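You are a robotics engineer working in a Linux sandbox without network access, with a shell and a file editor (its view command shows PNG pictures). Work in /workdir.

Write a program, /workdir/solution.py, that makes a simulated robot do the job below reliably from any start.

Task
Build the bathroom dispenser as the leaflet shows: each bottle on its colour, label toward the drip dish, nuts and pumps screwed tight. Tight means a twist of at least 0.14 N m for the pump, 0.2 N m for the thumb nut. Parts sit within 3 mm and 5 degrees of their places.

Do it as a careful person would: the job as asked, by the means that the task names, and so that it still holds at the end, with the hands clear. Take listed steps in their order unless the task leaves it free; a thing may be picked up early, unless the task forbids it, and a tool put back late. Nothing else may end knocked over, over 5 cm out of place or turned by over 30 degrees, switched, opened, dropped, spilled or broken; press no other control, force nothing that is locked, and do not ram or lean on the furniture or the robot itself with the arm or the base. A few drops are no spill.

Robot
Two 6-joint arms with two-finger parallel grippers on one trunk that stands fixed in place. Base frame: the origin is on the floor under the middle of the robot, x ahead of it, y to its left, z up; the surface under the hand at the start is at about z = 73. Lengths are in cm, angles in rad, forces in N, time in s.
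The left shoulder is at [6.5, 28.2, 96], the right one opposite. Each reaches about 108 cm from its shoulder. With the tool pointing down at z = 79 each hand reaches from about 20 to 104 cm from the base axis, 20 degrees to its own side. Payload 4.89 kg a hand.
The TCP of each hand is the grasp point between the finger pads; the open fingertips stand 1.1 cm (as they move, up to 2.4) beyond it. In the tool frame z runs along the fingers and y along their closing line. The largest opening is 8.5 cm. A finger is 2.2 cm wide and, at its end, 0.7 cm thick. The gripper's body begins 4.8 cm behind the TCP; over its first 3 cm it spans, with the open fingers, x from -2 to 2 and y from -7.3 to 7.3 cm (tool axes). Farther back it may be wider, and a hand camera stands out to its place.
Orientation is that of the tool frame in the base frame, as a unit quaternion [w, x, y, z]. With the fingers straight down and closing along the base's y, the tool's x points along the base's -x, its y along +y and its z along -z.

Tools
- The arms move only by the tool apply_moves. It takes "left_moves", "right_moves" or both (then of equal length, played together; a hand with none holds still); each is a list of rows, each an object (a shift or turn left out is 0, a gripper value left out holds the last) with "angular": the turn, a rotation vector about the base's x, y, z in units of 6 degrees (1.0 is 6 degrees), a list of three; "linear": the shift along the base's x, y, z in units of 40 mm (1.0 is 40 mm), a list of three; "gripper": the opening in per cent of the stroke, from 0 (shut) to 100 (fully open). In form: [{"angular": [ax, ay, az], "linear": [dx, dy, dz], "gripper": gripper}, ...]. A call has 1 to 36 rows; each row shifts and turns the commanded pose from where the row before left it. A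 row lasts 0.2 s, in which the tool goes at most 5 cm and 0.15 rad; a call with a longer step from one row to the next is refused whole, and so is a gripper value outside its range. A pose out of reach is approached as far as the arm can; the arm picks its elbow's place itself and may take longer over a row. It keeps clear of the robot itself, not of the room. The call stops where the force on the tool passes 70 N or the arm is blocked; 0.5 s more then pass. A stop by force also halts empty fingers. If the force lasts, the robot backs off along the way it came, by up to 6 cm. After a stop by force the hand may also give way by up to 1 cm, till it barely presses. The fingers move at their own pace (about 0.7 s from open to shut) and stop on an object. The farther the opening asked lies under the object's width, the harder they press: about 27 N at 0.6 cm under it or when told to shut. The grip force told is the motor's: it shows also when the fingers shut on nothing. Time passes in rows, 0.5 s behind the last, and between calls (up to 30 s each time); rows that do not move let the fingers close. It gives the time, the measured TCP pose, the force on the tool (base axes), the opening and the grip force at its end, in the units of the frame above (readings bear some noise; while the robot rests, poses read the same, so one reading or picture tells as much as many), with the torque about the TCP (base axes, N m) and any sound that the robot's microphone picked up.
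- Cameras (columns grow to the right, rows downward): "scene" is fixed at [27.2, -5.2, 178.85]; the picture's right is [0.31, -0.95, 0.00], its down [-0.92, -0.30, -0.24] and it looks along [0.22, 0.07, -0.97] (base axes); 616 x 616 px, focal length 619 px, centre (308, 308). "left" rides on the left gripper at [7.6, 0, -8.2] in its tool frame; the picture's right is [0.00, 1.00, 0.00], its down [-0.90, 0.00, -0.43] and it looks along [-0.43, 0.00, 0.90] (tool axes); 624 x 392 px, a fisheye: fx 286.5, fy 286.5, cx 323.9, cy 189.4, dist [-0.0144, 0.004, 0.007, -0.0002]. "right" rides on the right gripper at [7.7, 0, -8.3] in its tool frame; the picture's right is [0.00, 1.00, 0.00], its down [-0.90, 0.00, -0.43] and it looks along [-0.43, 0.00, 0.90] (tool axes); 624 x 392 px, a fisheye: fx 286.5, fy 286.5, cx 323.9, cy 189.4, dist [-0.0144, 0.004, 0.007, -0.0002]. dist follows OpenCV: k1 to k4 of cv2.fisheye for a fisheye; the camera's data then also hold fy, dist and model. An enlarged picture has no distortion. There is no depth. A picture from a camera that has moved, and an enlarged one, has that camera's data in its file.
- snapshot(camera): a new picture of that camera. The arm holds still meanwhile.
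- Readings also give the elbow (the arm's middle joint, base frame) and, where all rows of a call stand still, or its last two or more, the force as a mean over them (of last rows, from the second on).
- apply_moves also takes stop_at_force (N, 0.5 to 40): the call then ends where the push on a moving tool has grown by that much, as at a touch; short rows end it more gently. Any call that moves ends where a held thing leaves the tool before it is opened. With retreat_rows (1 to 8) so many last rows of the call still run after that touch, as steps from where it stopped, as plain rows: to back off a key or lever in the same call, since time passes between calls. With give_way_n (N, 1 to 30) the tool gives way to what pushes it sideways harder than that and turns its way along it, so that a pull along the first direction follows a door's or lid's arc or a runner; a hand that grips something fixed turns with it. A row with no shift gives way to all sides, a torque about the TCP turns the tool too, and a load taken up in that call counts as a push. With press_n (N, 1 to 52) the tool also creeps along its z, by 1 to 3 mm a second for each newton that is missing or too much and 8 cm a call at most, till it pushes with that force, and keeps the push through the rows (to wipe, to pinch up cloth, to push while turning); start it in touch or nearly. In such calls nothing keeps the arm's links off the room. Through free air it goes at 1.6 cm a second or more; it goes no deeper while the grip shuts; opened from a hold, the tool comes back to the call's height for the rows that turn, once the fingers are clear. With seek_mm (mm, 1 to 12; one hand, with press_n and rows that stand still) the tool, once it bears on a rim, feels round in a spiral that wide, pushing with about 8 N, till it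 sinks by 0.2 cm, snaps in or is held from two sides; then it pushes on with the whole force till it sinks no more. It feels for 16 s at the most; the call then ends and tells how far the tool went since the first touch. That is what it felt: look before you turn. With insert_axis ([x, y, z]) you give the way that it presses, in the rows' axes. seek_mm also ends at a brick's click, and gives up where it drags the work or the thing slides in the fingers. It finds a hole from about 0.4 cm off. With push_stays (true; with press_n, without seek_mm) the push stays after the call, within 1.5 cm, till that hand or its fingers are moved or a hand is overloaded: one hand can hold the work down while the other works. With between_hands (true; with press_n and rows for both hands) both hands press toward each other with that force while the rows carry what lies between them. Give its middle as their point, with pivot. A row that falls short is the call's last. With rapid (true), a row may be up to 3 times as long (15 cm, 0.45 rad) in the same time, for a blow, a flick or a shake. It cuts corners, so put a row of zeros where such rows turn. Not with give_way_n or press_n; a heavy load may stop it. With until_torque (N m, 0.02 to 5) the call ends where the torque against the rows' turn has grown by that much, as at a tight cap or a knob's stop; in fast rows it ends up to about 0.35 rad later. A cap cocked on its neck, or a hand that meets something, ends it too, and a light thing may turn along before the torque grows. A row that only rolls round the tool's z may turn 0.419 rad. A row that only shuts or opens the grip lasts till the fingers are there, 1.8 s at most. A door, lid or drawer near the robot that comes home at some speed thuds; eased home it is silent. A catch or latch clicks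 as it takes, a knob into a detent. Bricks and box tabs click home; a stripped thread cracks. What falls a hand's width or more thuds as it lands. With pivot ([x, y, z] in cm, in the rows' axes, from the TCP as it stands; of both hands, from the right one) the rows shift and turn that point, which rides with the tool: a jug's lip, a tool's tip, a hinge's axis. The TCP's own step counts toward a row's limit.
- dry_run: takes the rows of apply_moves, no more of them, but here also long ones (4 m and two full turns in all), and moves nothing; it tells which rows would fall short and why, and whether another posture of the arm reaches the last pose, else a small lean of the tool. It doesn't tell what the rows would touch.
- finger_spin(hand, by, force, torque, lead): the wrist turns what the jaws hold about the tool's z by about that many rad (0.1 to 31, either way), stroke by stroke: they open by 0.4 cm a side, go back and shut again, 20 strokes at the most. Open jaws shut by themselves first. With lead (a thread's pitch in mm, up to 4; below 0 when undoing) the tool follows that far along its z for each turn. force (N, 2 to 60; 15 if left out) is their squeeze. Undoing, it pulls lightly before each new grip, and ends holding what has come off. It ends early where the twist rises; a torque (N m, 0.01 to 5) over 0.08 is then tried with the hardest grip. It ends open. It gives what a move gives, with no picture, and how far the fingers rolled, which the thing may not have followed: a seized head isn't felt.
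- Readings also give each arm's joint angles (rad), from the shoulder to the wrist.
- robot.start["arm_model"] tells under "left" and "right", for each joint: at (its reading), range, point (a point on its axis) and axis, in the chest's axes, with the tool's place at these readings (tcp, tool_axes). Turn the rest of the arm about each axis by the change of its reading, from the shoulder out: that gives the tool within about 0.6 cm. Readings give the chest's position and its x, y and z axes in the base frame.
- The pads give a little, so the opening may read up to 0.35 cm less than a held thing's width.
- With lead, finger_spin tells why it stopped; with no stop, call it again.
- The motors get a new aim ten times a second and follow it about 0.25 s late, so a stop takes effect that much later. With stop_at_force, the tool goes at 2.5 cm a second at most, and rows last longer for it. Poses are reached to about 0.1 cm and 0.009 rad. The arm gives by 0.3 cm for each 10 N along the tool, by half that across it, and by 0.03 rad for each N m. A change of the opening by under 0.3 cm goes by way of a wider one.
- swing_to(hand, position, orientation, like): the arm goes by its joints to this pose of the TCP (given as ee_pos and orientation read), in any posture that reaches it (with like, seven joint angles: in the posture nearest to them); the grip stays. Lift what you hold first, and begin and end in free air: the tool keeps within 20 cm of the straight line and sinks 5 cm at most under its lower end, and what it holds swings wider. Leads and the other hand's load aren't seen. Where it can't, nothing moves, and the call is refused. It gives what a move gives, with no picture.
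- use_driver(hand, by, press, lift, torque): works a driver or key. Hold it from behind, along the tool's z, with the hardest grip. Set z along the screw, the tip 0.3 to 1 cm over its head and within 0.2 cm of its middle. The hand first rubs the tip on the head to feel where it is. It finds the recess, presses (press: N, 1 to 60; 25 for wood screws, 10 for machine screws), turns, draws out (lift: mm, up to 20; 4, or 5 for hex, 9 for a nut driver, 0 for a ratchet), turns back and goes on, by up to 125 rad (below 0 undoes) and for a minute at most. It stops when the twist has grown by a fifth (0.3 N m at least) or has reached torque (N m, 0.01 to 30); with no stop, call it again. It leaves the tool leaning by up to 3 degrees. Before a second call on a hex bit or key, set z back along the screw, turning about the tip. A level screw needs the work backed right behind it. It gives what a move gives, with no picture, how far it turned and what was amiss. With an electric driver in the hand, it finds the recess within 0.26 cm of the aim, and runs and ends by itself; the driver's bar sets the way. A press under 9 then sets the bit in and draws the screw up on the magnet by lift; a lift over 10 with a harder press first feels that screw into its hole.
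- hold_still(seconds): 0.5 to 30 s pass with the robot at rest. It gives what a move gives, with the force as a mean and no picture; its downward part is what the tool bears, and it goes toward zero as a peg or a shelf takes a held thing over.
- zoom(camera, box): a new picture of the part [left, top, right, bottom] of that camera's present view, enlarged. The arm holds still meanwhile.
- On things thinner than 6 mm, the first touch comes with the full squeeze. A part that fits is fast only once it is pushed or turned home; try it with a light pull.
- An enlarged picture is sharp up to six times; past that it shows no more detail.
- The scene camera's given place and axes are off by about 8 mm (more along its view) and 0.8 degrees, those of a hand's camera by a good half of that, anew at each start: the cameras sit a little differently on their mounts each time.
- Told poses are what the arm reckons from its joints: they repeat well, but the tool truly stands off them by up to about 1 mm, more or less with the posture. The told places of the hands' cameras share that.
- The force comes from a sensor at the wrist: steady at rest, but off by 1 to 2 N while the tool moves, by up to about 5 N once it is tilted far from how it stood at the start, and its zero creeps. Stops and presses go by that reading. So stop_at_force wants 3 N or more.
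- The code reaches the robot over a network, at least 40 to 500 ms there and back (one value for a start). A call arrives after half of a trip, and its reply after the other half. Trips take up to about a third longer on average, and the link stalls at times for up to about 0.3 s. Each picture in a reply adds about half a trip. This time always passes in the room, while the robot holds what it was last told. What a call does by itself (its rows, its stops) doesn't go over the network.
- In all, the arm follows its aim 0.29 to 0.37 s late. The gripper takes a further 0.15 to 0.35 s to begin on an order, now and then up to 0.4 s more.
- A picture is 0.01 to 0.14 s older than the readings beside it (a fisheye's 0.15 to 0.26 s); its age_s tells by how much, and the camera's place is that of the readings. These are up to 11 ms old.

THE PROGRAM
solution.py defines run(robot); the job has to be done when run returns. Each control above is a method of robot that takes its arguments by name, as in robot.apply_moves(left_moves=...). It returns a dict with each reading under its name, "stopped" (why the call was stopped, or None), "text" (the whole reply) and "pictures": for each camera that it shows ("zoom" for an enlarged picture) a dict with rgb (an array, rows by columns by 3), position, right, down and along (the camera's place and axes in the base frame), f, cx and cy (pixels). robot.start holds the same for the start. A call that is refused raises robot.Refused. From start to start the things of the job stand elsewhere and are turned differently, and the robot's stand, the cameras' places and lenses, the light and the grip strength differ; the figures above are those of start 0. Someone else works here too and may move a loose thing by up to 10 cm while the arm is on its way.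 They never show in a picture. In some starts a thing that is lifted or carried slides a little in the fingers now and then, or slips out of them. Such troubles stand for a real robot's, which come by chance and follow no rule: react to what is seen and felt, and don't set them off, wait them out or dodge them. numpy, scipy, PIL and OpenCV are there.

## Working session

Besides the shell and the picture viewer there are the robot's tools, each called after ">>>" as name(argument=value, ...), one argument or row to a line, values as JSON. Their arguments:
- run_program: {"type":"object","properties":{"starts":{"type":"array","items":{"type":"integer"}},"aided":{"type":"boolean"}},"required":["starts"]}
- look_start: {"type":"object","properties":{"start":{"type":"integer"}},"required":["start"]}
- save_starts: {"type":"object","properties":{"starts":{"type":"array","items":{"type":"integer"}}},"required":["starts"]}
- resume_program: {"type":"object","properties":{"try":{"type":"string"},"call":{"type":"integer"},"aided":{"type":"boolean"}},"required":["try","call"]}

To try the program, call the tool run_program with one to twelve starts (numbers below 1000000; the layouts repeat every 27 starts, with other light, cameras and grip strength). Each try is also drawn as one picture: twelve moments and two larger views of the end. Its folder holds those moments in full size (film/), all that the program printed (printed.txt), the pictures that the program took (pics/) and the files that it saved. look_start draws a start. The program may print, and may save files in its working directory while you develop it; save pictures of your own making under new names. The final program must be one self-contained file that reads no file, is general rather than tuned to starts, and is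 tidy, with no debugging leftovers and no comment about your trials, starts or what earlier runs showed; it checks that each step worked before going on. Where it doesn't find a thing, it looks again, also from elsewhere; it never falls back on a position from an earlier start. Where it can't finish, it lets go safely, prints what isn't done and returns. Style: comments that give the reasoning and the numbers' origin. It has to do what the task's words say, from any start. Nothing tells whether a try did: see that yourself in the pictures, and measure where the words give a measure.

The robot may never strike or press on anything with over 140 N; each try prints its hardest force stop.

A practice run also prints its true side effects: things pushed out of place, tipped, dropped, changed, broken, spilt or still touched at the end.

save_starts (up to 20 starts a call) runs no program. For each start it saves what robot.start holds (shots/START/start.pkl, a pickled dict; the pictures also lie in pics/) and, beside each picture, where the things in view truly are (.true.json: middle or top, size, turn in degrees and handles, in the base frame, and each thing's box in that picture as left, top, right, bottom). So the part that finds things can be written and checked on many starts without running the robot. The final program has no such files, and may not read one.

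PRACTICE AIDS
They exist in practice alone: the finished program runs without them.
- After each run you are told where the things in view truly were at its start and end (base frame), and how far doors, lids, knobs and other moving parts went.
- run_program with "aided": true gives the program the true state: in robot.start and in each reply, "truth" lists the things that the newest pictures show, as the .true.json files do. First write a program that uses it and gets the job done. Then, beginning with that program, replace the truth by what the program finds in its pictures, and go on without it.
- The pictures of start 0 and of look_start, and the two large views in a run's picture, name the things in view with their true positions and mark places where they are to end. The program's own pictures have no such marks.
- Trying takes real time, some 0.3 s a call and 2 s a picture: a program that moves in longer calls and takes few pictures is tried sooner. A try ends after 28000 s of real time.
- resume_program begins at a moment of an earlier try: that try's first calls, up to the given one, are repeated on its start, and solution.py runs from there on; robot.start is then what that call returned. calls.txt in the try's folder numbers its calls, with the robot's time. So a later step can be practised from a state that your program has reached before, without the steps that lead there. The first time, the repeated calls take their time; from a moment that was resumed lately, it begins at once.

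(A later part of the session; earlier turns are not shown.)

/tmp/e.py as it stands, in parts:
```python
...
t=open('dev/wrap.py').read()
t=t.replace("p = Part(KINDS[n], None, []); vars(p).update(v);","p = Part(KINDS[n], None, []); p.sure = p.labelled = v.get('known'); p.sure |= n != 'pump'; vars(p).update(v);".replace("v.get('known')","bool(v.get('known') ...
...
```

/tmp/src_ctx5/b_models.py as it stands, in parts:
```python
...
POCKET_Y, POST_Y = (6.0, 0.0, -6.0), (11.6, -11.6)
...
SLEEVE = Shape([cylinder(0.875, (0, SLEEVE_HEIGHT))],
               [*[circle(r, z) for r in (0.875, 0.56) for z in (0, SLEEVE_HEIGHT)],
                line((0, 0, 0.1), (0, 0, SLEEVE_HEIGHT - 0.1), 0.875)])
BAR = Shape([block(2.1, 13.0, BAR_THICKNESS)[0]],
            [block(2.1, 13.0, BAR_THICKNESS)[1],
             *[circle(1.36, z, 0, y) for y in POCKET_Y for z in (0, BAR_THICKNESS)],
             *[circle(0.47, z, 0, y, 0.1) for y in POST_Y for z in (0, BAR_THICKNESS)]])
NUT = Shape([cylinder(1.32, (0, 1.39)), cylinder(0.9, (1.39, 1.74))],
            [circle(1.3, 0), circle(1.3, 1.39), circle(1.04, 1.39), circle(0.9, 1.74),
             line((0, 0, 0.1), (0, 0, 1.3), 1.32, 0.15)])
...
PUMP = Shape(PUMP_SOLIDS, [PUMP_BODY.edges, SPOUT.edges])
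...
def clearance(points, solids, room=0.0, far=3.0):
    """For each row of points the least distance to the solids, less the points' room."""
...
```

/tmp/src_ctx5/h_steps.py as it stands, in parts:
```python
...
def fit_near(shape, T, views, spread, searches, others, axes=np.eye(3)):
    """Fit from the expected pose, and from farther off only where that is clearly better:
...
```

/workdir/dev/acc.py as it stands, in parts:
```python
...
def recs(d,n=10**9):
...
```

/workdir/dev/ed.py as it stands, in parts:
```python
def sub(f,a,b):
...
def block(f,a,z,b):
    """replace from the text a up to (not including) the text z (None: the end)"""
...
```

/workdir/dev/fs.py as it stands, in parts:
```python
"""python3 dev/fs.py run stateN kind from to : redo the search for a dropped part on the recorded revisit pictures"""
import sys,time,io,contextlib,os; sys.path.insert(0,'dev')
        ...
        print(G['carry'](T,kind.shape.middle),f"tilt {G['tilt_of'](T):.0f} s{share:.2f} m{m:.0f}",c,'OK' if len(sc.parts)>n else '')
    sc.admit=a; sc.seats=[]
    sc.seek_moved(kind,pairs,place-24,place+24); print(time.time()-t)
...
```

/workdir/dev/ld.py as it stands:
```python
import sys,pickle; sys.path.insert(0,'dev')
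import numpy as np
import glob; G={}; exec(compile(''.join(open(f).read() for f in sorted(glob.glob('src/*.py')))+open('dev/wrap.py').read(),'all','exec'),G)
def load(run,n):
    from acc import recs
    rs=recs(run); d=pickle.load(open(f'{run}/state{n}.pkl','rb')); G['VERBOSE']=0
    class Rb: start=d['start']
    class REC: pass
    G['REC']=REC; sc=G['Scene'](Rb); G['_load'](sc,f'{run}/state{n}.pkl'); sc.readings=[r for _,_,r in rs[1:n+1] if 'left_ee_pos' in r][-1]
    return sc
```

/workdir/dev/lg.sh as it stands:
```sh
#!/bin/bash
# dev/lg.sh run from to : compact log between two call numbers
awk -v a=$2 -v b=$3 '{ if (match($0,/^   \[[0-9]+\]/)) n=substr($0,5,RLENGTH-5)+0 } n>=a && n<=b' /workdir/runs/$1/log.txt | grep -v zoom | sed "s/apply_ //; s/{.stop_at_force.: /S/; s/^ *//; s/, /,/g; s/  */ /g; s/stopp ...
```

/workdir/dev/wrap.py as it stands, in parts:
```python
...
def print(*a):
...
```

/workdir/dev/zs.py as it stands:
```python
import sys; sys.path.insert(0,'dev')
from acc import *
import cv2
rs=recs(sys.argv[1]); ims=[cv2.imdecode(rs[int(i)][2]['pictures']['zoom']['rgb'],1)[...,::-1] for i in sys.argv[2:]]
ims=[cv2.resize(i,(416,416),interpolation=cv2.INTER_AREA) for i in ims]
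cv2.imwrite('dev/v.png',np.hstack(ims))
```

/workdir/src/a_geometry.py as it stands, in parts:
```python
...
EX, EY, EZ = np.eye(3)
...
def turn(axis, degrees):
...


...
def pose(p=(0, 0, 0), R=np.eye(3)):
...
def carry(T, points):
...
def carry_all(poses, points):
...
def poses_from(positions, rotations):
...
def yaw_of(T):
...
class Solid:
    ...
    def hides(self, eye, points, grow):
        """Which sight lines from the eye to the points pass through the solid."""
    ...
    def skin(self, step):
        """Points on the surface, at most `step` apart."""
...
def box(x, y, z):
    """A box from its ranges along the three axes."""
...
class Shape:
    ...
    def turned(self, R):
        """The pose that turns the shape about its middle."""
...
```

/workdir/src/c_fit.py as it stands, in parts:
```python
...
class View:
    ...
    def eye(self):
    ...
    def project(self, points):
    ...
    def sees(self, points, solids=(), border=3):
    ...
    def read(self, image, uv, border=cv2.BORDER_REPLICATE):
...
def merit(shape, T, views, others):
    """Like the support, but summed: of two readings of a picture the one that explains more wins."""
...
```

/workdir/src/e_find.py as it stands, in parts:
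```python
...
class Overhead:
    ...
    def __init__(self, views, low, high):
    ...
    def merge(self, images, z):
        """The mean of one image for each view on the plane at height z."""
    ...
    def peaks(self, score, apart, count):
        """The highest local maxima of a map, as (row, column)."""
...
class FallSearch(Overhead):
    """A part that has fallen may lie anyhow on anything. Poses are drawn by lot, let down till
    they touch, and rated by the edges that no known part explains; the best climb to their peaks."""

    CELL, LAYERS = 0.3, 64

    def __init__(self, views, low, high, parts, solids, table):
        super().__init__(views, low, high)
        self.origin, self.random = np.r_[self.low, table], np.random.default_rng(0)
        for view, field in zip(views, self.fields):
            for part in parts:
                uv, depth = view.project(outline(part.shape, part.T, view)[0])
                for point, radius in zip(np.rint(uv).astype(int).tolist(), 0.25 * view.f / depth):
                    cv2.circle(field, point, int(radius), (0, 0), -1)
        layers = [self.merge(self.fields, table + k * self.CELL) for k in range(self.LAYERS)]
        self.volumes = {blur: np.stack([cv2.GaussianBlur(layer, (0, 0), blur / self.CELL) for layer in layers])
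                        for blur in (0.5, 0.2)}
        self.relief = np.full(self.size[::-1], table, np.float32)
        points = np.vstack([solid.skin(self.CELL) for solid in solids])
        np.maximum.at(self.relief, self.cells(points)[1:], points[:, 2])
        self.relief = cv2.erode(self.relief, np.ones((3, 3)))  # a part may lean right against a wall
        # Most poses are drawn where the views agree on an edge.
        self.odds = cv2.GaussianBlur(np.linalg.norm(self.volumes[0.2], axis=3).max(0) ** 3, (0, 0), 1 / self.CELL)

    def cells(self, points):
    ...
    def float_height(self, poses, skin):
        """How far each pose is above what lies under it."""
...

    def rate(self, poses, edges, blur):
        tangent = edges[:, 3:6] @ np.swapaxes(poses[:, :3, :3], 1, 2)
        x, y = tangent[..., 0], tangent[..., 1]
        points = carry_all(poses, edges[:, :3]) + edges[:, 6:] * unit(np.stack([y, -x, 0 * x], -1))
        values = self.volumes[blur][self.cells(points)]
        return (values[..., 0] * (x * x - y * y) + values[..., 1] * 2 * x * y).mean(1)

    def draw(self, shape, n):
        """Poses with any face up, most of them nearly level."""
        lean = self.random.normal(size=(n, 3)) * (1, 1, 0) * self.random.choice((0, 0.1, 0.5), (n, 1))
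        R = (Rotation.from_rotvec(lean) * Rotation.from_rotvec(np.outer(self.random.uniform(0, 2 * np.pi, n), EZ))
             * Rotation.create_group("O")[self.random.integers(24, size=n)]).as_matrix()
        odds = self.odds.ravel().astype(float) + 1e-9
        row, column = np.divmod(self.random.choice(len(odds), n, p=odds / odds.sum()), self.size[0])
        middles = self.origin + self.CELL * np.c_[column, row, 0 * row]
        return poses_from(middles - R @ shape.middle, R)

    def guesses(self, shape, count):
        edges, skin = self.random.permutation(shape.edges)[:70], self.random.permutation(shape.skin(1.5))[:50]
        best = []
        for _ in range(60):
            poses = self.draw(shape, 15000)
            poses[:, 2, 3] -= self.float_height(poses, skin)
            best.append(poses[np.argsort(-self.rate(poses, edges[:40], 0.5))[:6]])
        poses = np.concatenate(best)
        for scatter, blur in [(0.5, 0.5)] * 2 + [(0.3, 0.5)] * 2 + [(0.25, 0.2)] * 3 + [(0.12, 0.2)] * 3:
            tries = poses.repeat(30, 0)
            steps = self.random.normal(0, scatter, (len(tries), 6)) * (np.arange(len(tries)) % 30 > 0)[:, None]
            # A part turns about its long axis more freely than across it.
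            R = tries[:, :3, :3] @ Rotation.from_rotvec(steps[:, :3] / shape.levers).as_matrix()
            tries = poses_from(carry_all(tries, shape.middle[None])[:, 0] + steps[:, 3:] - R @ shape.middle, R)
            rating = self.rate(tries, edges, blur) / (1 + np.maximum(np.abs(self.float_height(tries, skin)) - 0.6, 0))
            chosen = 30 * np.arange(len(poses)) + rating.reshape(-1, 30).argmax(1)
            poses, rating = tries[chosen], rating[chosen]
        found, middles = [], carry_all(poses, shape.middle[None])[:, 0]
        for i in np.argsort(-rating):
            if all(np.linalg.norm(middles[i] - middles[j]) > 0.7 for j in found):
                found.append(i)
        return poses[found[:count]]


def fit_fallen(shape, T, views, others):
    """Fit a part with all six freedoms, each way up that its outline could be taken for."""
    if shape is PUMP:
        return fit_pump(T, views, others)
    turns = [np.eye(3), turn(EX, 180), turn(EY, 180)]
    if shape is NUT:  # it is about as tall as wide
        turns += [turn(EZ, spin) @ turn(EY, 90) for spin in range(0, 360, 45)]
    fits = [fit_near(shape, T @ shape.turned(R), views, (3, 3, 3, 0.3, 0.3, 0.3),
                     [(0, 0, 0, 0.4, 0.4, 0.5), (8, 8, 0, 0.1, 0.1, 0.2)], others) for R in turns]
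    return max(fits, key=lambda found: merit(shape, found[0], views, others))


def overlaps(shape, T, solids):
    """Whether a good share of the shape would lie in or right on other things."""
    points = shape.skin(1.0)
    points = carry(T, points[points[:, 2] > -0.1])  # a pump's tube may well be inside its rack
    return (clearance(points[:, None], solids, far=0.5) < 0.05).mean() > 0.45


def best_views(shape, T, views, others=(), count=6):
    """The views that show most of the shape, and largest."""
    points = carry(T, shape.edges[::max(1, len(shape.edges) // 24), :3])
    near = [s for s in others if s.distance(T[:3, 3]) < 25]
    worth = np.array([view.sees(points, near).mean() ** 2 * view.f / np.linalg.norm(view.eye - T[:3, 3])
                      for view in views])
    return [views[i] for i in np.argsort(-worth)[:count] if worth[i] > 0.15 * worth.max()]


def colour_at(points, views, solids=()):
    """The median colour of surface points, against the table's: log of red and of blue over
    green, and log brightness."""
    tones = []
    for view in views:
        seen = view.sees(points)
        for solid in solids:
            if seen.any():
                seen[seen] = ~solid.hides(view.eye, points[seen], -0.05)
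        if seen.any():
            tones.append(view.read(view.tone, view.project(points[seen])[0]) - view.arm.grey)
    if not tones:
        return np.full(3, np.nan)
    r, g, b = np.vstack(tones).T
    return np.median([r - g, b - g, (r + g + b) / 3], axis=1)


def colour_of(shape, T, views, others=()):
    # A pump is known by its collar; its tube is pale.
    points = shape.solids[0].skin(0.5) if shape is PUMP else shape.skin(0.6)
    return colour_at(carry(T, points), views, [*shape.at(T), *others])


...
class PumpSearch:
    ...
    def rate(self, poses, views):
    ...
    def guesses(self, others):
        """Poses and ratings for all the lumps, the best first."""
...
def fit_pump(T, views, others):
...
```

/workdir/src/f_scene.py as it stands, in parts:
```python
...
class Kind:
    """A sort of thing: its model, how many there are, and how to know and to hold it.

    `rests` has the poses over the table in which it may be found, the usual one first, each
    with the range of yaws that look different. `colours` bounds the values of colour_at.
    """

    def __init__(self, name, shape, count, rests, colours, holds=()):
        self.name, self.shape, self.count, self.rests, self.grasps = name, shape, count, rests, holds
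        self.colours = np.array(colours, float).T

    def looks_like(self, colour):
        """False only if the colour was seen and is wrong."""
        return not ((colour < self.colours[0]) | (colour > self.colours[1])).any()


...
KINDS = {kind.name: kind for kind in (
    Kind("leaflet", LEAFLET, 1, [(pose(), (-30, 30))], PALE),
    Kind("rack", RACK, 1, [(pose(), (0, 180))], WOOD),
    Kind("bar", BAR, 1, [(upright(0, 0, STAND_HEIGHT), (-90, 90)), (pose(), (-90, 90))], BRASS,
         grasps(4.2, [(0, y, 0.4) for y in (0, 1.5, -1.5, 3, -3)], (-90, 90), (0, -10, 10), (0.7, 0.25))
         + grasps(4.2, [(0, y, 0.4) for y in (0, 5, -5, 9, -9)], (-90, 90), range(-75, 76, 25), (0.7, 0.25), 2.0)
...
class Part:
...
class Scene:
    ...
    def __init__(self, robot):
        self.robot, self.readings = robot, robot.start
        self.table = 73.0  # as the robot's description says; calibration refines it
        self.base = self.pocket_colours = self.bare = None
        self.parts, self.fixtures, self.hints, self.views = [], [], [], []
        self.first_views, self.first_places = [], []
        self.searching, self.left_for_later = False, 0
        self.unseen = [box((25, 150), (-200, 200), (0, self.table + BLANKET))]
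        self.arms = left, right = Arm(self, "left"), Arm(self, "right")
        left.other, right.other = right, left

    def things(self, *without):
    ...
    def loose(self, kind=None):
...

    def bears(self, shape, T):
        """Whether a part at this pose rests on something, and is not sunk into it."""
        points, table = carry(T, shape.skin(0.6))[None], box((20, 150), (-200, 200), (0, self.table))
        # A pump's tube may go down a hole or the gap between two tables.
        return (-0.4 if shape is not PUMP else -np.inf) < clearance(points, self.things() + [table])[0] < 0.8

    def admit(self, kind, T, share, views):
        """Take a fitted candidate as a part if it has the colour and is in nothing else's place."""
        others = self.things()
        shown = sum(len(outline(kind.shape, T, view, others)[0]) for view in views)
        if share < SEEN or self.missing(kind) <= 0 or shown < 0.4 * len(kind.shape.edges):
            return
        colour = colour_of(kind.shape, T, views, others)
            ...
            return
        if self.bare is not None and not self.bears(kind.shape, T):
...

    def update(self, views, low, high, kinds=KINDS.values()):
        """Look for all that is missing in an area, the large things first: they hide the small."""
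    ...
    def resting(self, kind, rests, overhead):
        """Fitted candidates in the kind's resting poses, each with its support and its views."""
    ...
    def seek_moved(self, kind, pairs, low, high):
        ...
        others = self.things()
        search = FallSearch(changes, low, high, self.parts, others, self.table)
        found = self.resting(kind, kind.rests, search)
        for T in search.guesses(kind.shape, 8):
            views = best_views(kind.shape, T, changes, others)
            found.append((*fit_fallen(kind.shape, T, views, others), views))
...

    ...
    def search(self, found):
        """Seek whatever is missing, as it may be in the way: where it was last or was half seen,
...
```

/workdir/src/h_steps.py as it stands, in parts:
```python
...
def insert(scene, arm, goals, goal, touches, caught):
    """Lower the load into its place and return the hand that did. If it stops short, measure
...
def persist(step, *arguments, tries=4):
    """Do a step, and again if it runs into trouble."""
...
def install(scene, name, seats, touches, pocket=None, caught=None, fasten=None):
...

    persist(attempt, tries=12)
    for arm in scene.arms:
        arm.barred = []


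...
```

View /workdir/dev/v.png

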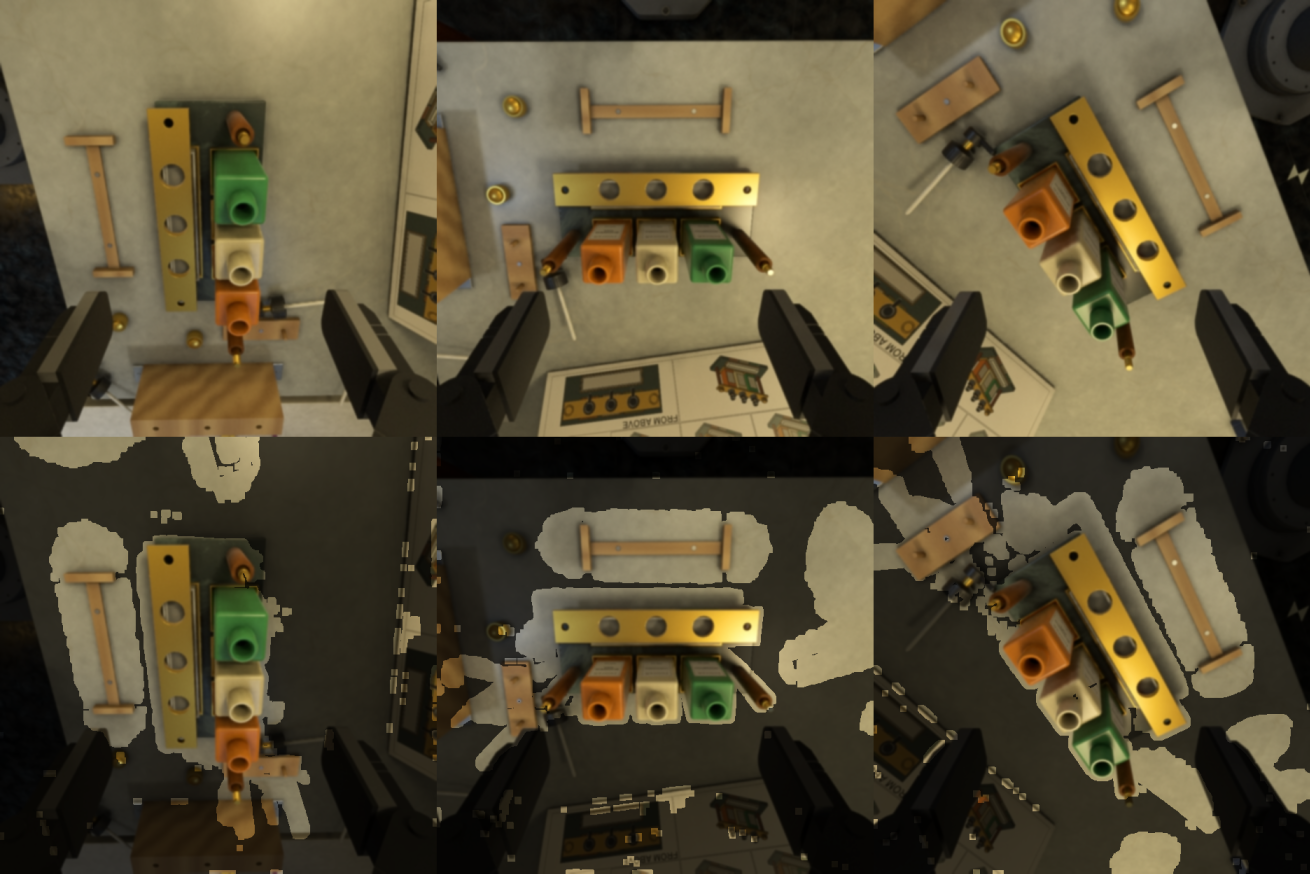

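```bash
cd /workdir && cat > /tmp/e3.py <<'EOF'
import sys; sys.path.insert(0,'dev')
from ed import *
f='src/e_find.py'
sub(f,'''    they touch, and rated by the edges that no known part explains; the best climb to their peaks."""
''','''    they touch, and rated by their colour and by the edges that no known part explains; the best
    climb to their peaks."""
''')
sub(f,'''    def __init__(self, views, low, high, parts, solids, table):
        super().__init__(views, low, high)
''','''    def __init__(self, kind, views, low, high, parts, solids, table):
        super().__init__(views, low, high)
        self.shape = kind.shape
''')
sub(f,'''        self.relief = np.full(self.size''','''        masks = [np.float32(view.fresh * kind.looks_like(colours(view.tone - view.arm.grey))) for view in views]
        self.colour = np.stack([self.merge(masks, table + k * self.CELL)[..., 0] for k in range(self.LAYERS)])
        self.relief = np.full(self.size''')
sub(f,'''        self.odds = cv2.GaussianBlur(np.linalg.norm(self.volumes[0.2], axis=3).max(0) ** 3, (0, 0), 1 / self.CELL)
''','''        odds = (np.linalg.norm(self.volumes[0.2], axis=3) * self.colour).max(0) ** 3
        self.odds = cv2.GaussianBlur(odds, (0, 0), 1 / self.CELL)
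''')
sub(f,'''    def rate(self, poses, edges, blur):
''','''    def rate(self, poses, edges, skin, blur):
''')
sub(f,'''        return (values[..., 0] * (x * x - y * y) + values[..., 1] * 2 * x * y).mean(1)
''','''        colour = self.colour[self.cells(carry_all(poses, skin))].mean(1)
        return (values[..., 0] * (x * x - y * y) + values[..., 1] * 2 * x * y).mean(1) * colour ** 3
''')
sub(f,'    def draw(self, shape, n):','    def draw(self, n):')
sub(f,'        return poses_from(middles - R @ shape.middle, R)\n','        return poses_from(middles - R @ self.shape.middle, R)\n')
sub(f,'''    def guesses(self, shape, count):
''','''    def guesses(self, count):
        shape = self.shape
''')
sub(f,'''        for _ in range(60):
            poses = self.draw(shape, 15000)''','''        for _ in range(40):
            poses = self.draw(10000)''')
sub(f,'self.rate(poses, edges[:40], 0.5))[:6]','self.rate(poses, edges[:40], skin[:20], 0.5))[:8]')
sub(f,'''            rating = self.rate(tries, edges, blur) / (1 + np.maximum(np.abs(self.float_height(tries, skin)) - 0.6, 0))
''','''            astray = np.maximum(np.abs(self.float_height(tries, skin)) - 0.6, 0)
            rating = self.rate(tries, edges, skin, blur) / (1 + astray)
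''')
sub(f,'''            if all(np.linalg.norm(middles[i] - middles[j]) > 0.7 for j in found):
''','''            if all(np.linalg.norm(middles[i] - middles[j]) > 0.5 + 0.12 * shape.radius for j in found):
''')
block(f,'def fit_fallen','def best_views','''def fit_fallen(shape, T, views, others):
    """Fit a part with all six freedoms, in each pose that its outline could be taken for."""
    if shape is PUMP:
        return fit_pump(T, views, others)
    turns = [np.eye(3)] if shape in (BAR, SLEEVE) else [np.eye(3), turn(EX, 180), turn(EY, 180)]
    if shape is NUT:  # it is about as tall as wide
        turns += [turn(EZ, spin) @ turn(EY, 90) for spin in range(0, 360, 45)]
    starts = [T @ shape.turned(R) for R in turns]
    if shape is BAR:  # its holes repeat
        starts += [T @ pose(y * EY) for y in (POCKET_Y[0], POCKET_Y[2])]
    fits = [fit_near(shape, start, views, (3, 3, 3, 0.3, 0.3, 0.3),
                     [(0, 0, 0, 0.4, 0.4, 0.5), (8, 8, 0, 0.1, 0.1, 0.2)], others) for start in starts]
    return max(fits, key=lambda found: merit(shape, found[0], views, others))


def depths(shape, T, solids):
    """How far the points of a shape's surface are from other things; below 0 if inside them."""
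    points = shape.skin(0.8)
    points = carry(T, points[points[:, 2] > -0.1])  # a pump's tube may well be inside its rack
    return clearance(points[:, None], solids, far=1.0)


def overlaps(shape, T, solids):
    """Whether a good share of the shape would lie in or right on other things."""
    return (depths(shape, T, solids) < 0.05).mean() > 0.45


''')
block(f,'def colour_at','def colour_of','''def colours(tones):
    """From tones less the table's: log of red and of blue over green, and log brightness."""
    r, g, b = np.moveaxis(tones, -1, 0)
    return np.stack([r - g, b - g, (r + g + b) / 3], -1)


def colour_at(points, views, solids=()):
    """The median colour of surface points."""
    tones = []
    for view in views:
        seen = view.sees(points)
        for solid in solids:
            if seen.any():
                seen[seen] = ~solid.hides(view.eye, points[seen], -0.05)
        if seen.any():
            tones.append(view.read(view.tone, view.project(points[seen])[0]) - view.arm.grey)
    return np.median(colours(np.vstack(tones)), axis=0) if tones else np.full(3, np.nan)


''')
f='src/f_scene.py'
sub(f,'''        return not ((colour < self.colours[0]) | (colour > self.colours[1])).any()
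''','''        return ~((colour < self.colours[0]) | (colour > self.colours[1])).any(-1)
''')
sub(f,'`colours` bounds the values of colour_at.','`bounds` are those of its colour.')
sub(f,'''    def __init__(self, name, shape, count, rests, colours, holds=()):''','''    def __init__(self, name, shape, count, rests, bounds, holds=()):''')
sub(f,'''        self.colours = np.array(colours, float).T
''','''        self.bounds = np.array(bounds, float).T
''')
sub(f,'(colour < self.colours[0]) | (colour > self.colours[1])','(colour < self.bounds[0]) | (colour > self.bounds[1])')
block(f,'    def bears(self','    def admit(self','''    def bears(self, shape, T):
        """Whether a part at this pose rests on something, and is not sunk into it."""
        solids = self.things() + [box((20, 150), (-200, 200), (0, self.table))]
        # The models have no holes, so necks, posts and pegs seem to sink in a little.
        return (clearance(carry(T, shape.skin(0.6))[None], solids)[0] < 0.8
                and (depths(shape, T, solids) < -0.3).mean() < 0.12)

''')
sub(f,'''        search = FallSearch(changes, low, high, self.parts, others, self.table)
        found = self.resting(kind, kind.rests, search)
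        for T in search.guesses(kind.shape, 8):
''','''        search = FallSearch(kind, changes, low, high, self.parts, others, self.table)
        found = self.resting(kind, kind.rests, search)
        for T in search.guesses(6) + ([self.seat.T] if self.seat and self.seat.kind is kind else []):
''')
sub(f,'''        self.first_views, self.first_places = [], []
''','''        self.first_views, self.first_places = [], []
        self.seat = None  # the place that is to be filled next
''')
sub('src/e_find.py','        return poses[found[:count]]','        return list(poses[found[:count]])')
sub('src/h_steps.py','''    persist(attempt, tries=12)
''','''    scene.seat = Part(KINDS[name], seats[0].T, [])
    persist(attempt, tries=12)
''')
sub('dev/fs.py',"sc.admit=a; sc.seats=[]","sc.admit=a")
EOF
python3 /tmp/e3.py; python3 dev/fs.py 025_start17 272 bar 280 302 2>&1 | tail -17 | head -6;  python3 dev/fs.py 025_start7 245 bar 252 268 2>&1 | head -7
```

```text
[285, 287, 289, 291, 294]
[{'name': 'lock bar', 'centre': [66.8, -4.0, 77.2], 'size': [26.0, 4.2, 0.8], 'yaw': -90.0, 'tilt': 180, 'foot_top_z': [76.8, 77.6]}]
[66.71 -4.18 77.  ] tilt 3 s0.78 m1389 [ 0.12 -0.38 -0.34] OK
[64.69 -3.36 75.69] tilt 102 s0.53 m-54 [ 0.09 -0.23 -0.35] 
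[64.85 -7.19 76.49] tilt 102 s0.44 m-18 [ 0.1  -0.24 -0.32] 
[ 65.33   1.81  78.58] tilt 102 s0.37 m105 [ 0.11 -0.33 -0.15] 
[258, 260, 262, 265, 268]
[{'name': 'lock bar', 'centre': [52.3, 11.3, 74.6], 'size': [26.0, 4.2, 0.8], 'yaw': -89.0, 'tilt': 0, 'foot_top_z': [74.2, 75.0]}]
[ 52.37  11.32  74.55] tilt 179 s0.76 m1307 [ 0.1  -0.32 -0.37] OK
[ 52.37  11.32  74.55] tilt 0 s0.75 m0 [ 0.1  -0.32 -0.37] 
[ 52.5    5.32  74.56] tilt 0 s0.50 m-144 [ 0.07 -0.22 -0.31] 
[ 52.24  17.32  74.56] tilt 0 s0.48 m-158 [ 0.08 -0.23 -0.31] 
[ 52.16  11.23  73.42] tilt 0 s0.42 m-10 [-0.    0.03 -0.57] 
```

```bash
cd /workdir && dev/lg.sh 025_start21 321 371 150 | grep -v "^\[\|^fit" ; cat > /tmp/t2.py <<'EOF'
import sys,time; sys.path.insert(0,'dev')
import numpy as np
from ld import G,load
globals().update({k:v for k,v in G.items() if not k.startswith('_') and k not in('print','run')})
np.set_printoptions(precision=2,suppress=True,linewidth=200)
sc=load('runs/025_start21',294)
p=sc.loose(KINDS['sleeve'])[0]
from acc import recs
tr=[r for _,_,r in recs('runs/025_start21')[1:] if r.get('truth')]
print([t for r in tr[-40:] for t in r['truth'] if 'sleeve' in t['name'] and t['centre'][2]<75][-1])
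print([(q.kind.name,q.T[:3,3],yaw_of(q.T)) for q in sc.parts if q.kind.name=='leaflet'])
EOF
python3 /tmp/t2.py; python3 dev/zs.py runs/025_start21 317 319 321
```

```text
FOUND sleeve @321 [79.3 6.5 73.9] tilt 90>89 err 0.3 true tilt 90
FOUND pump @328 [72.5 -2.7 74.6] tilt 94>94 err 0.0 true tilt 94
FOUND pump @349 [61.2 29.7 75.1] tilt 97>100 err 0.0 true tilt 100
FOUND nut @370 [46.9 28. 73.9] tilt 0>0 err 0.2 true tilt 0
Not done,since there is no way to take hold of the sleeve: the sleeves,the lock bar,the thumb nuts,the pumps.
{'name': 'teak sleeve', 'centre': [79.0, 6.5, 73.9], 'size': [1.8, 1.7, 10.5], 'yaw': -3.0, 'tilt': 90, 'foot_top_z': [72.6, 75.1]}
[('leaflet', array([ 80.77,   6.05,  72.98]), np.float64(-0.018019047120503753))]
```

View /workdir/dev/v.png

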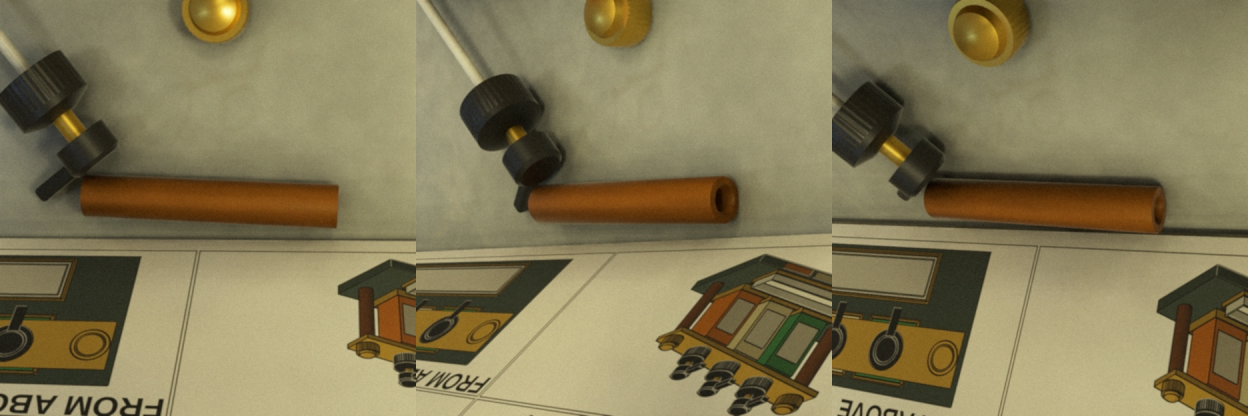

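```bash
cd /workdir && python3 dev/zs.py runs/025_start2 182 184 186; dev/lg.sh 025_start2 186 232 150 | grep "BOTTLE" | grep " \[4[6-9]" | tail -5; dev/lg.sh 025_start4 655 739 120 | grep -v "^fit"
```

```text
fit BOTTLE v3 s0.44 [47.49 -0.88 76.04] yaw 178.6 tilt 89.1 d [ 0.09 0.17 -0.14] 3.0
fit BOTTLE v3 s0.43 [47.52 -0.96 76.23] yaw -1.9 tilt 90.5 d [0.11 0.09 0.05] 2.5
fit BOTTLE v3 s0.43 [47.51 -0.87 76.23] yaw -2.0 tilt 90.6 d [0.11 0.18 0.05] 2.5
fit BOTTLE v3 s0.44 [47.49 -0.88 76.04] yaw -1.4 tilt 89.1 d [ 0.09 0.17 -0.14] 3.0
fit BOTTLE v1 s0.83 [47.89 11.53 76.03] yaw -2.7 tilt 89.1 d [-0.01 -0.02 -0.01] 0.3
[655] 1883s r n3 p[59.76,0.25,100.94] F[-0.5,0.7,0.0] Tz0.16 op3.24/30.2 
[656] 1892s r n36 S7.0} p[59.83,0.31,88.64] F[0.0,0.6,1.7] Tz0.11 op3.27/29.6 
[657] 1893s r n1 p[59.83,0.29,88.53] F[-0.1,0.5,0.8] Tz0.22 op4.16/0.0 
[658] 1895s r n7 p[65.42,-2.66,91.44] F[-0.2,0.9,0.3] Tz0.24 op4.16/0.1 
The pump sits 2.2 mm and 0.1 degrees off its place.
[661] 1900s r n14 p[58.94,0.98,96.48] F[-0.1,-0.6,0.6] Tz0.03 op4.67/0.0 
[662] 1902s r n5 p[58.95,0.97,96.49] F[0.1,-0.9,0.7] Tz0.03 op4.67/0.0 
[663] 1904s r n2 p[58.85,0.88,94.98] F[0.2,-0.5,0.9] Tz0.06 op4.67/0.0 
[664] 1907s r n13 S7.0} p[58.82,0.88,89.56] F[-0.1,-0.4,1.0] Tz0.05 op4.67/0.1 
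[665] 1909s r n1 p[58.75,0.94,89.57] F[-2.7,0.4,1.6] Tz0.05 op3.27/30.2 
[666] 1910s r n1 p[58.78,0.84,89.59] F[-2.2,-1.1,0.1] Tz-0.44 op3.27/29.6 
[667] 1912s r n5 S5} p[58.78,0.86,89.63] F[-0.3,-0.5,0.5] Tz0.04 op3.27/30.2 STOP4
[668] 1913s r n1 p[58.75,0.85,89.58] F[0.0,-1.5,0.6] Tz0.04 op3.27/29.8 
[669] 1914s r n1 p[58.83,0.9,89.57] F[-0.7,-0.7,0.8] Tz0.03 op3.27/29.5 
[670] 1916s r n5 S5} p[58.8,0.9,90.32] F[-0.1,0.0,-0.3] Tz0.03 op3.27/30.7 
[671] 1919s r n12 p[58.82,0.88,90.41] F[-1.2,-0.2,-0.4] Tz0.04 op3.27/30.1 
[672] 1920s r n5 S7.0} p[58.69,0.96,90.12] F[-1.2,-0.3,0.1] Tz0.01 op3.27/29.9 STOP3
[673] 1927s r n28 {'until_torque': 0.08} p[58.68,0.93,89.88] F[-0.5,-0.4,0.3] Tz0.06 op3.27/29.9 
[674] 1929s r n1 p[58.68,0.93,89.88] F[1.0,-0.1,0.5] Tz0.04 op4.67/0.1 
[675] 1931s r n7 p[58.72,0.85,96.81] F[0.6,-0.3,-0.4] Tz0.03 op4.67/0.0 
[676] 1933s r n3 p[58.76,0.87,96.84] F[-0.5,-0.5,0.5] Tz0.02 op4.67/0.1 
[677] 1935s r n9 p[58.75,0.88,96.86] F[1.0,-0.4,0.7] Tz0.04 op4.67/0.1 
[678] 1936s r n2 p[58.77,0.87,95.28] F[-0.5,0.1,0.3] Tz0.05 op4.67/0.1 
[679] 1940s r n13 S7.0} p[58.79,0.84,89.81] F[-0.2,-0.3,0.8] Tz0.05 op4.67/0.0 
[680] 1942s r n1 p[58.69,0.88,89.82] F[-4.2,-0.3,1.2] Tz0.07 op3.27/29.4 
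[681] 1946s r n16 {'until_torque': 0.08} p[58.75,1.02,89.66] F[-0.2,4.6,0.5] Tz0.06 op3.27/29.9 
[682] 1948s r n1 p[58.75,1.02,89.67] F[0.1,-0.9,0.4] Tz0.03 op4.67/0.0 
[683] 1950s r n7 p[58.81,0.86,96.69] F[0.0,0.3,0.2] Tz0.03 op4.67/0.0 
[684] 1952s r n3 p[58.68,1.0,96.68] F[0.2,-0.4,-0.5] Tz0.03 op4.67/0.0 
[685] 1956s r n15 p[58.72,1.07,96.65] F[0.0,-0.1,0.1] Tz0.04 op4.67/0.1 
[686] 1957s r n2 p[58.64,1.04,95.11] F[-0.2,-0.3,0.8] Tz0.05 op4.67/0.1 
[687] 1960s r n13 S7.0} p[58.68,1.03,89.68] F[0.4,-0.1,1.9] Tz0.04 op4.67/0.1 
[688] 1963s r n1 p[58.67,1.04,89.68] F[0.3,-0.1,1.6] Tz0.03 op3.27/30.0 
[689] 1964s r n1 p[58.67,1.04,89.67] F[-0.1,-0.6,0.7] Tz0.06 op3.27/30.4 
[690] 1965s r n1 p[58.67,1.04,89.67] F[0.7,0.5,1.5] Tz0.07 op3.27/29.9 
[691] 1966s r n1 p[58.67,1.05,89.67] F[-0.5,-0.4,1.2] Tz0.06 op3.27/29.6 
[692] 1967s r n1 p[58.66,1.03,89.67] F[-0.3,-0.7,0.9] Tz0.06 op3.27/29.6 
[693] 1968s r n1 p[58.66,1.04,89.66] F[0.4,-0.6,0.3] Tz0.07 op3.27/30.4 
[694] 1969s r n1 p[58.66,1.04,89.66] F[-0.5,0.3,1.7] Tz0.07 op3.27/29.5 
[695] 1970s r n1 p[58.66,1.04,89.66] F[-0.2,0.1,0.2] Tz0.06 op3.27/29.5 
[696] 1972s r n1 p[58.66,1.05,89.66] F[0.3,-0.8,0.7] Tz0.09 op3.27/30.1 
[697] 1973s r n1 p[58.66,1.01,89.66] F[-0.3,-0.7,0.2] Tz0.06 op3.27/29.8 
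[698] 1974s r n1 p[58.66,1.02,89.65] F[-0.3,0.0,0.7] Tz0.07 op3.27/30.0 
[699] 1975s r n1 p[58.66,1.02,89.65] F[-0.2,-0.3,-0.2] Tz0.07 op3.27/29.7 
[700] 1976s r n1 p[58.65,1.02,89.65] F[-0.3,-0.3,0.9] Tz0.08 op3.27/30.2 
[701] 1977s r n1 p[58.63,1.0,89.65] F[0.3,-0.8,0.3] Tz0.08 op3.27/29.7 
[702] 1978s r n1 p[58.66,1.04,89.64] F[-0.9,-0.3,0.6] Tz0.05 op3.27/30.1 
[703] 1979s r n1 p[58.63,1.0,89.64] F[-0.8,-0.2,0.6] Tz0.05 op3.27/29.6 
[704] 1980s r n1 p[58.66,1.04,89.64] F[-0.2,-0.7,0.4] Tz0.07 op3.27/30.4 
[705] 1981s r n1 p[58.69,1.06,89.64] F[-1.0,-1.2,0.6] Tz0.06 op3.27/29.6 
[706] 1982s r n1 p[58.62,1.01,89.64] F[-0.2,-1.1,0.6] Tz0.07 op3.27/30.3 
[707] 1983s r n1 p[58.63,1.03,89.63] F[-1.2,-1.1,0.2] Tz0.07 op3.27/29.9 
[708] 1984s r n1 p[58.64,1.04,89.63] F[-1.9,-1.0,0.7] Tz0.07 op3.27/29.5 
[709] 1985s r n1 p[58.67,1.05,89.63] F[-1.4,-0.7,0.2] Tz0.06 op3.24/29.4 
[710] 1987s r n1 p[58.67,1.06,89.63] F[-1.1,-1.5,0.6] Tz0.05 op3.24/29.7 
[711] 1988s r n1 p[58.59,1.02,89.62] F[-0.2,-1.1,1.1] Tz0.06 op3.24/29.7 
[712] 1989s r n1 p[58.61,1.06,89.61] F[-0.6,-1.4,0.8] Tz0.02 op3.24/29.7 
[713] 1990s r n1 p[58.57,1.02,89.62] F[-1.1,-0.4,0.3] Tz0.06 op3.24/29.7 
[714] 1991s r n1 p[58.58,1.04,89.61] F[-0.9,-1.0,0.0] Tz0.06 op3.24/29.9 
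[715] 1992s r n1 p[58.63,1.07,89.61] F[-1.1,-0.6,0.2] Tz0.07 op3.24/29.4 
[716] 1993s r n1 p[58.59,1.03,89.61] F[-0.9,-0.4,0.3] Tz0.07 op3.24/29.6 
[717] 1994s r n1 p[58.62,1.07,89.6] F[-1.7,-0.2,0.7] Tz0.06 op3.24/30.1 
[718] 1995s r n1 p[58.65,1.0,89.62] F[-0.8,-0.1,-0.1] Tz0.06 op3.24/29.6 
[719] 1998s r n8 {'until_torque': 0.08} p[58.66,1.09,89.54] F[-0.6,-0.3,-0.4] Tz0.07 op3.24/30.1 
[720] 2000s r n8 {'until_torque': 0.08} p[58.67,1.06,89.46] F[-0.6,-0.4,0.2] Tz0.07 op3.24/29.9 
[721] 2002s r n5 {'until_torque': 0.08} p[58.62,1.08,89.41] F[0.1,0.3,0.4] Tz0.06 op3.24/29.9 
[722] 2003s r n1 p[58.67,1.01,89.41] F[0.5,0.2,0.1] Tz0.04 op4.67/0.0 
[723] 2006s r n7 p[58.75,1.2,96.45] F[0.8,-0.2,0.3] Tz0.03 op4.67/0.0 
[724] 2007s r n3 p[58.6,1.03,96.35] F[0.6,-0.4,1.2] Tz0.03 op4.67/0.1 
[725] 2010s r n11 p[58.61,1.04,96.37] F[0.1,-0.6,-0.3] Tz0.04 op4.67/0.0 
[726] 2011s r n2 p[58.5,1.13,94.82] F[-0.2,-0.4,0.3] Tz0.04 op4.67/0.1 
[727] 2015s r n13 S7.0} p[58.64,1.0,89.37] F[-0.4,-0.2,1.0] Tz0.07 op4.67/0.0 
[728] 2017s r n1 p[58.64,1.0,89.37] F[-0.2,-0.9,0.5] Tz0.06 op3.27/29.4 
[729] 2018s r n8 {'until_torque': 0.08} p[58.62,1.01,89.37] F[-0.1,-1.4,0.4] Tz-0.12 op3.27/29.8 stopped in row 3 (right
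[730] 2019s r n1 p[58.61,1.03,89.36] F[0.3,-0.6,0.8] Tz0.08 op3.27/29.9 
[731] 2020s r n1 p[58.59,1.04,89.36] F[-0.3,-0.3,0.3] Tz0.2 op3.27/30.3 
[732] 2021s r n1 p[58.59,1.04,89.36] F[-0.2,-0.4,0.8] Tz0.24 op3.27/30.1 
[733] 2022s r n1 p[58.57,1.02,89.39] F[0.4,-0.4,0.4] Tz0.26 op3.27/30.4 
[734] 2024s r n1 p[58.57,1.03,89.38] F[-0.8,-0.4,0.9] Tz0.29 op3.27/29.8 
[735] 2025s r n1 p[58.57,1.03,89.38] F[0.4,-0.6,0.2] Tz0.29 op3.27/29.5 
[736] 2026s r n1 p[58.56,1.03,89.38] F[-0.1,-0.1,0.5] Tz0.29 op3.27/29.9 
[737] 2027s r n1 p[58.56,1.03,89.38] F[0.1,-0.5,0.2] Tz0.36 op3.27/29.5 
[738] 2028s r n1 p[58.56,1.03,89.38] F[0.1,-0.5,-0.3] Tz0.02 op4.67/0.1 
[739] 2030s r n7 p[58.57,1.02,96.35] F[0.3,-0.3,-0.1] Tz0.02 op4.67/0.0 
The pump holds 0.29 N m after 875 degrees.
STATE pump 739
```

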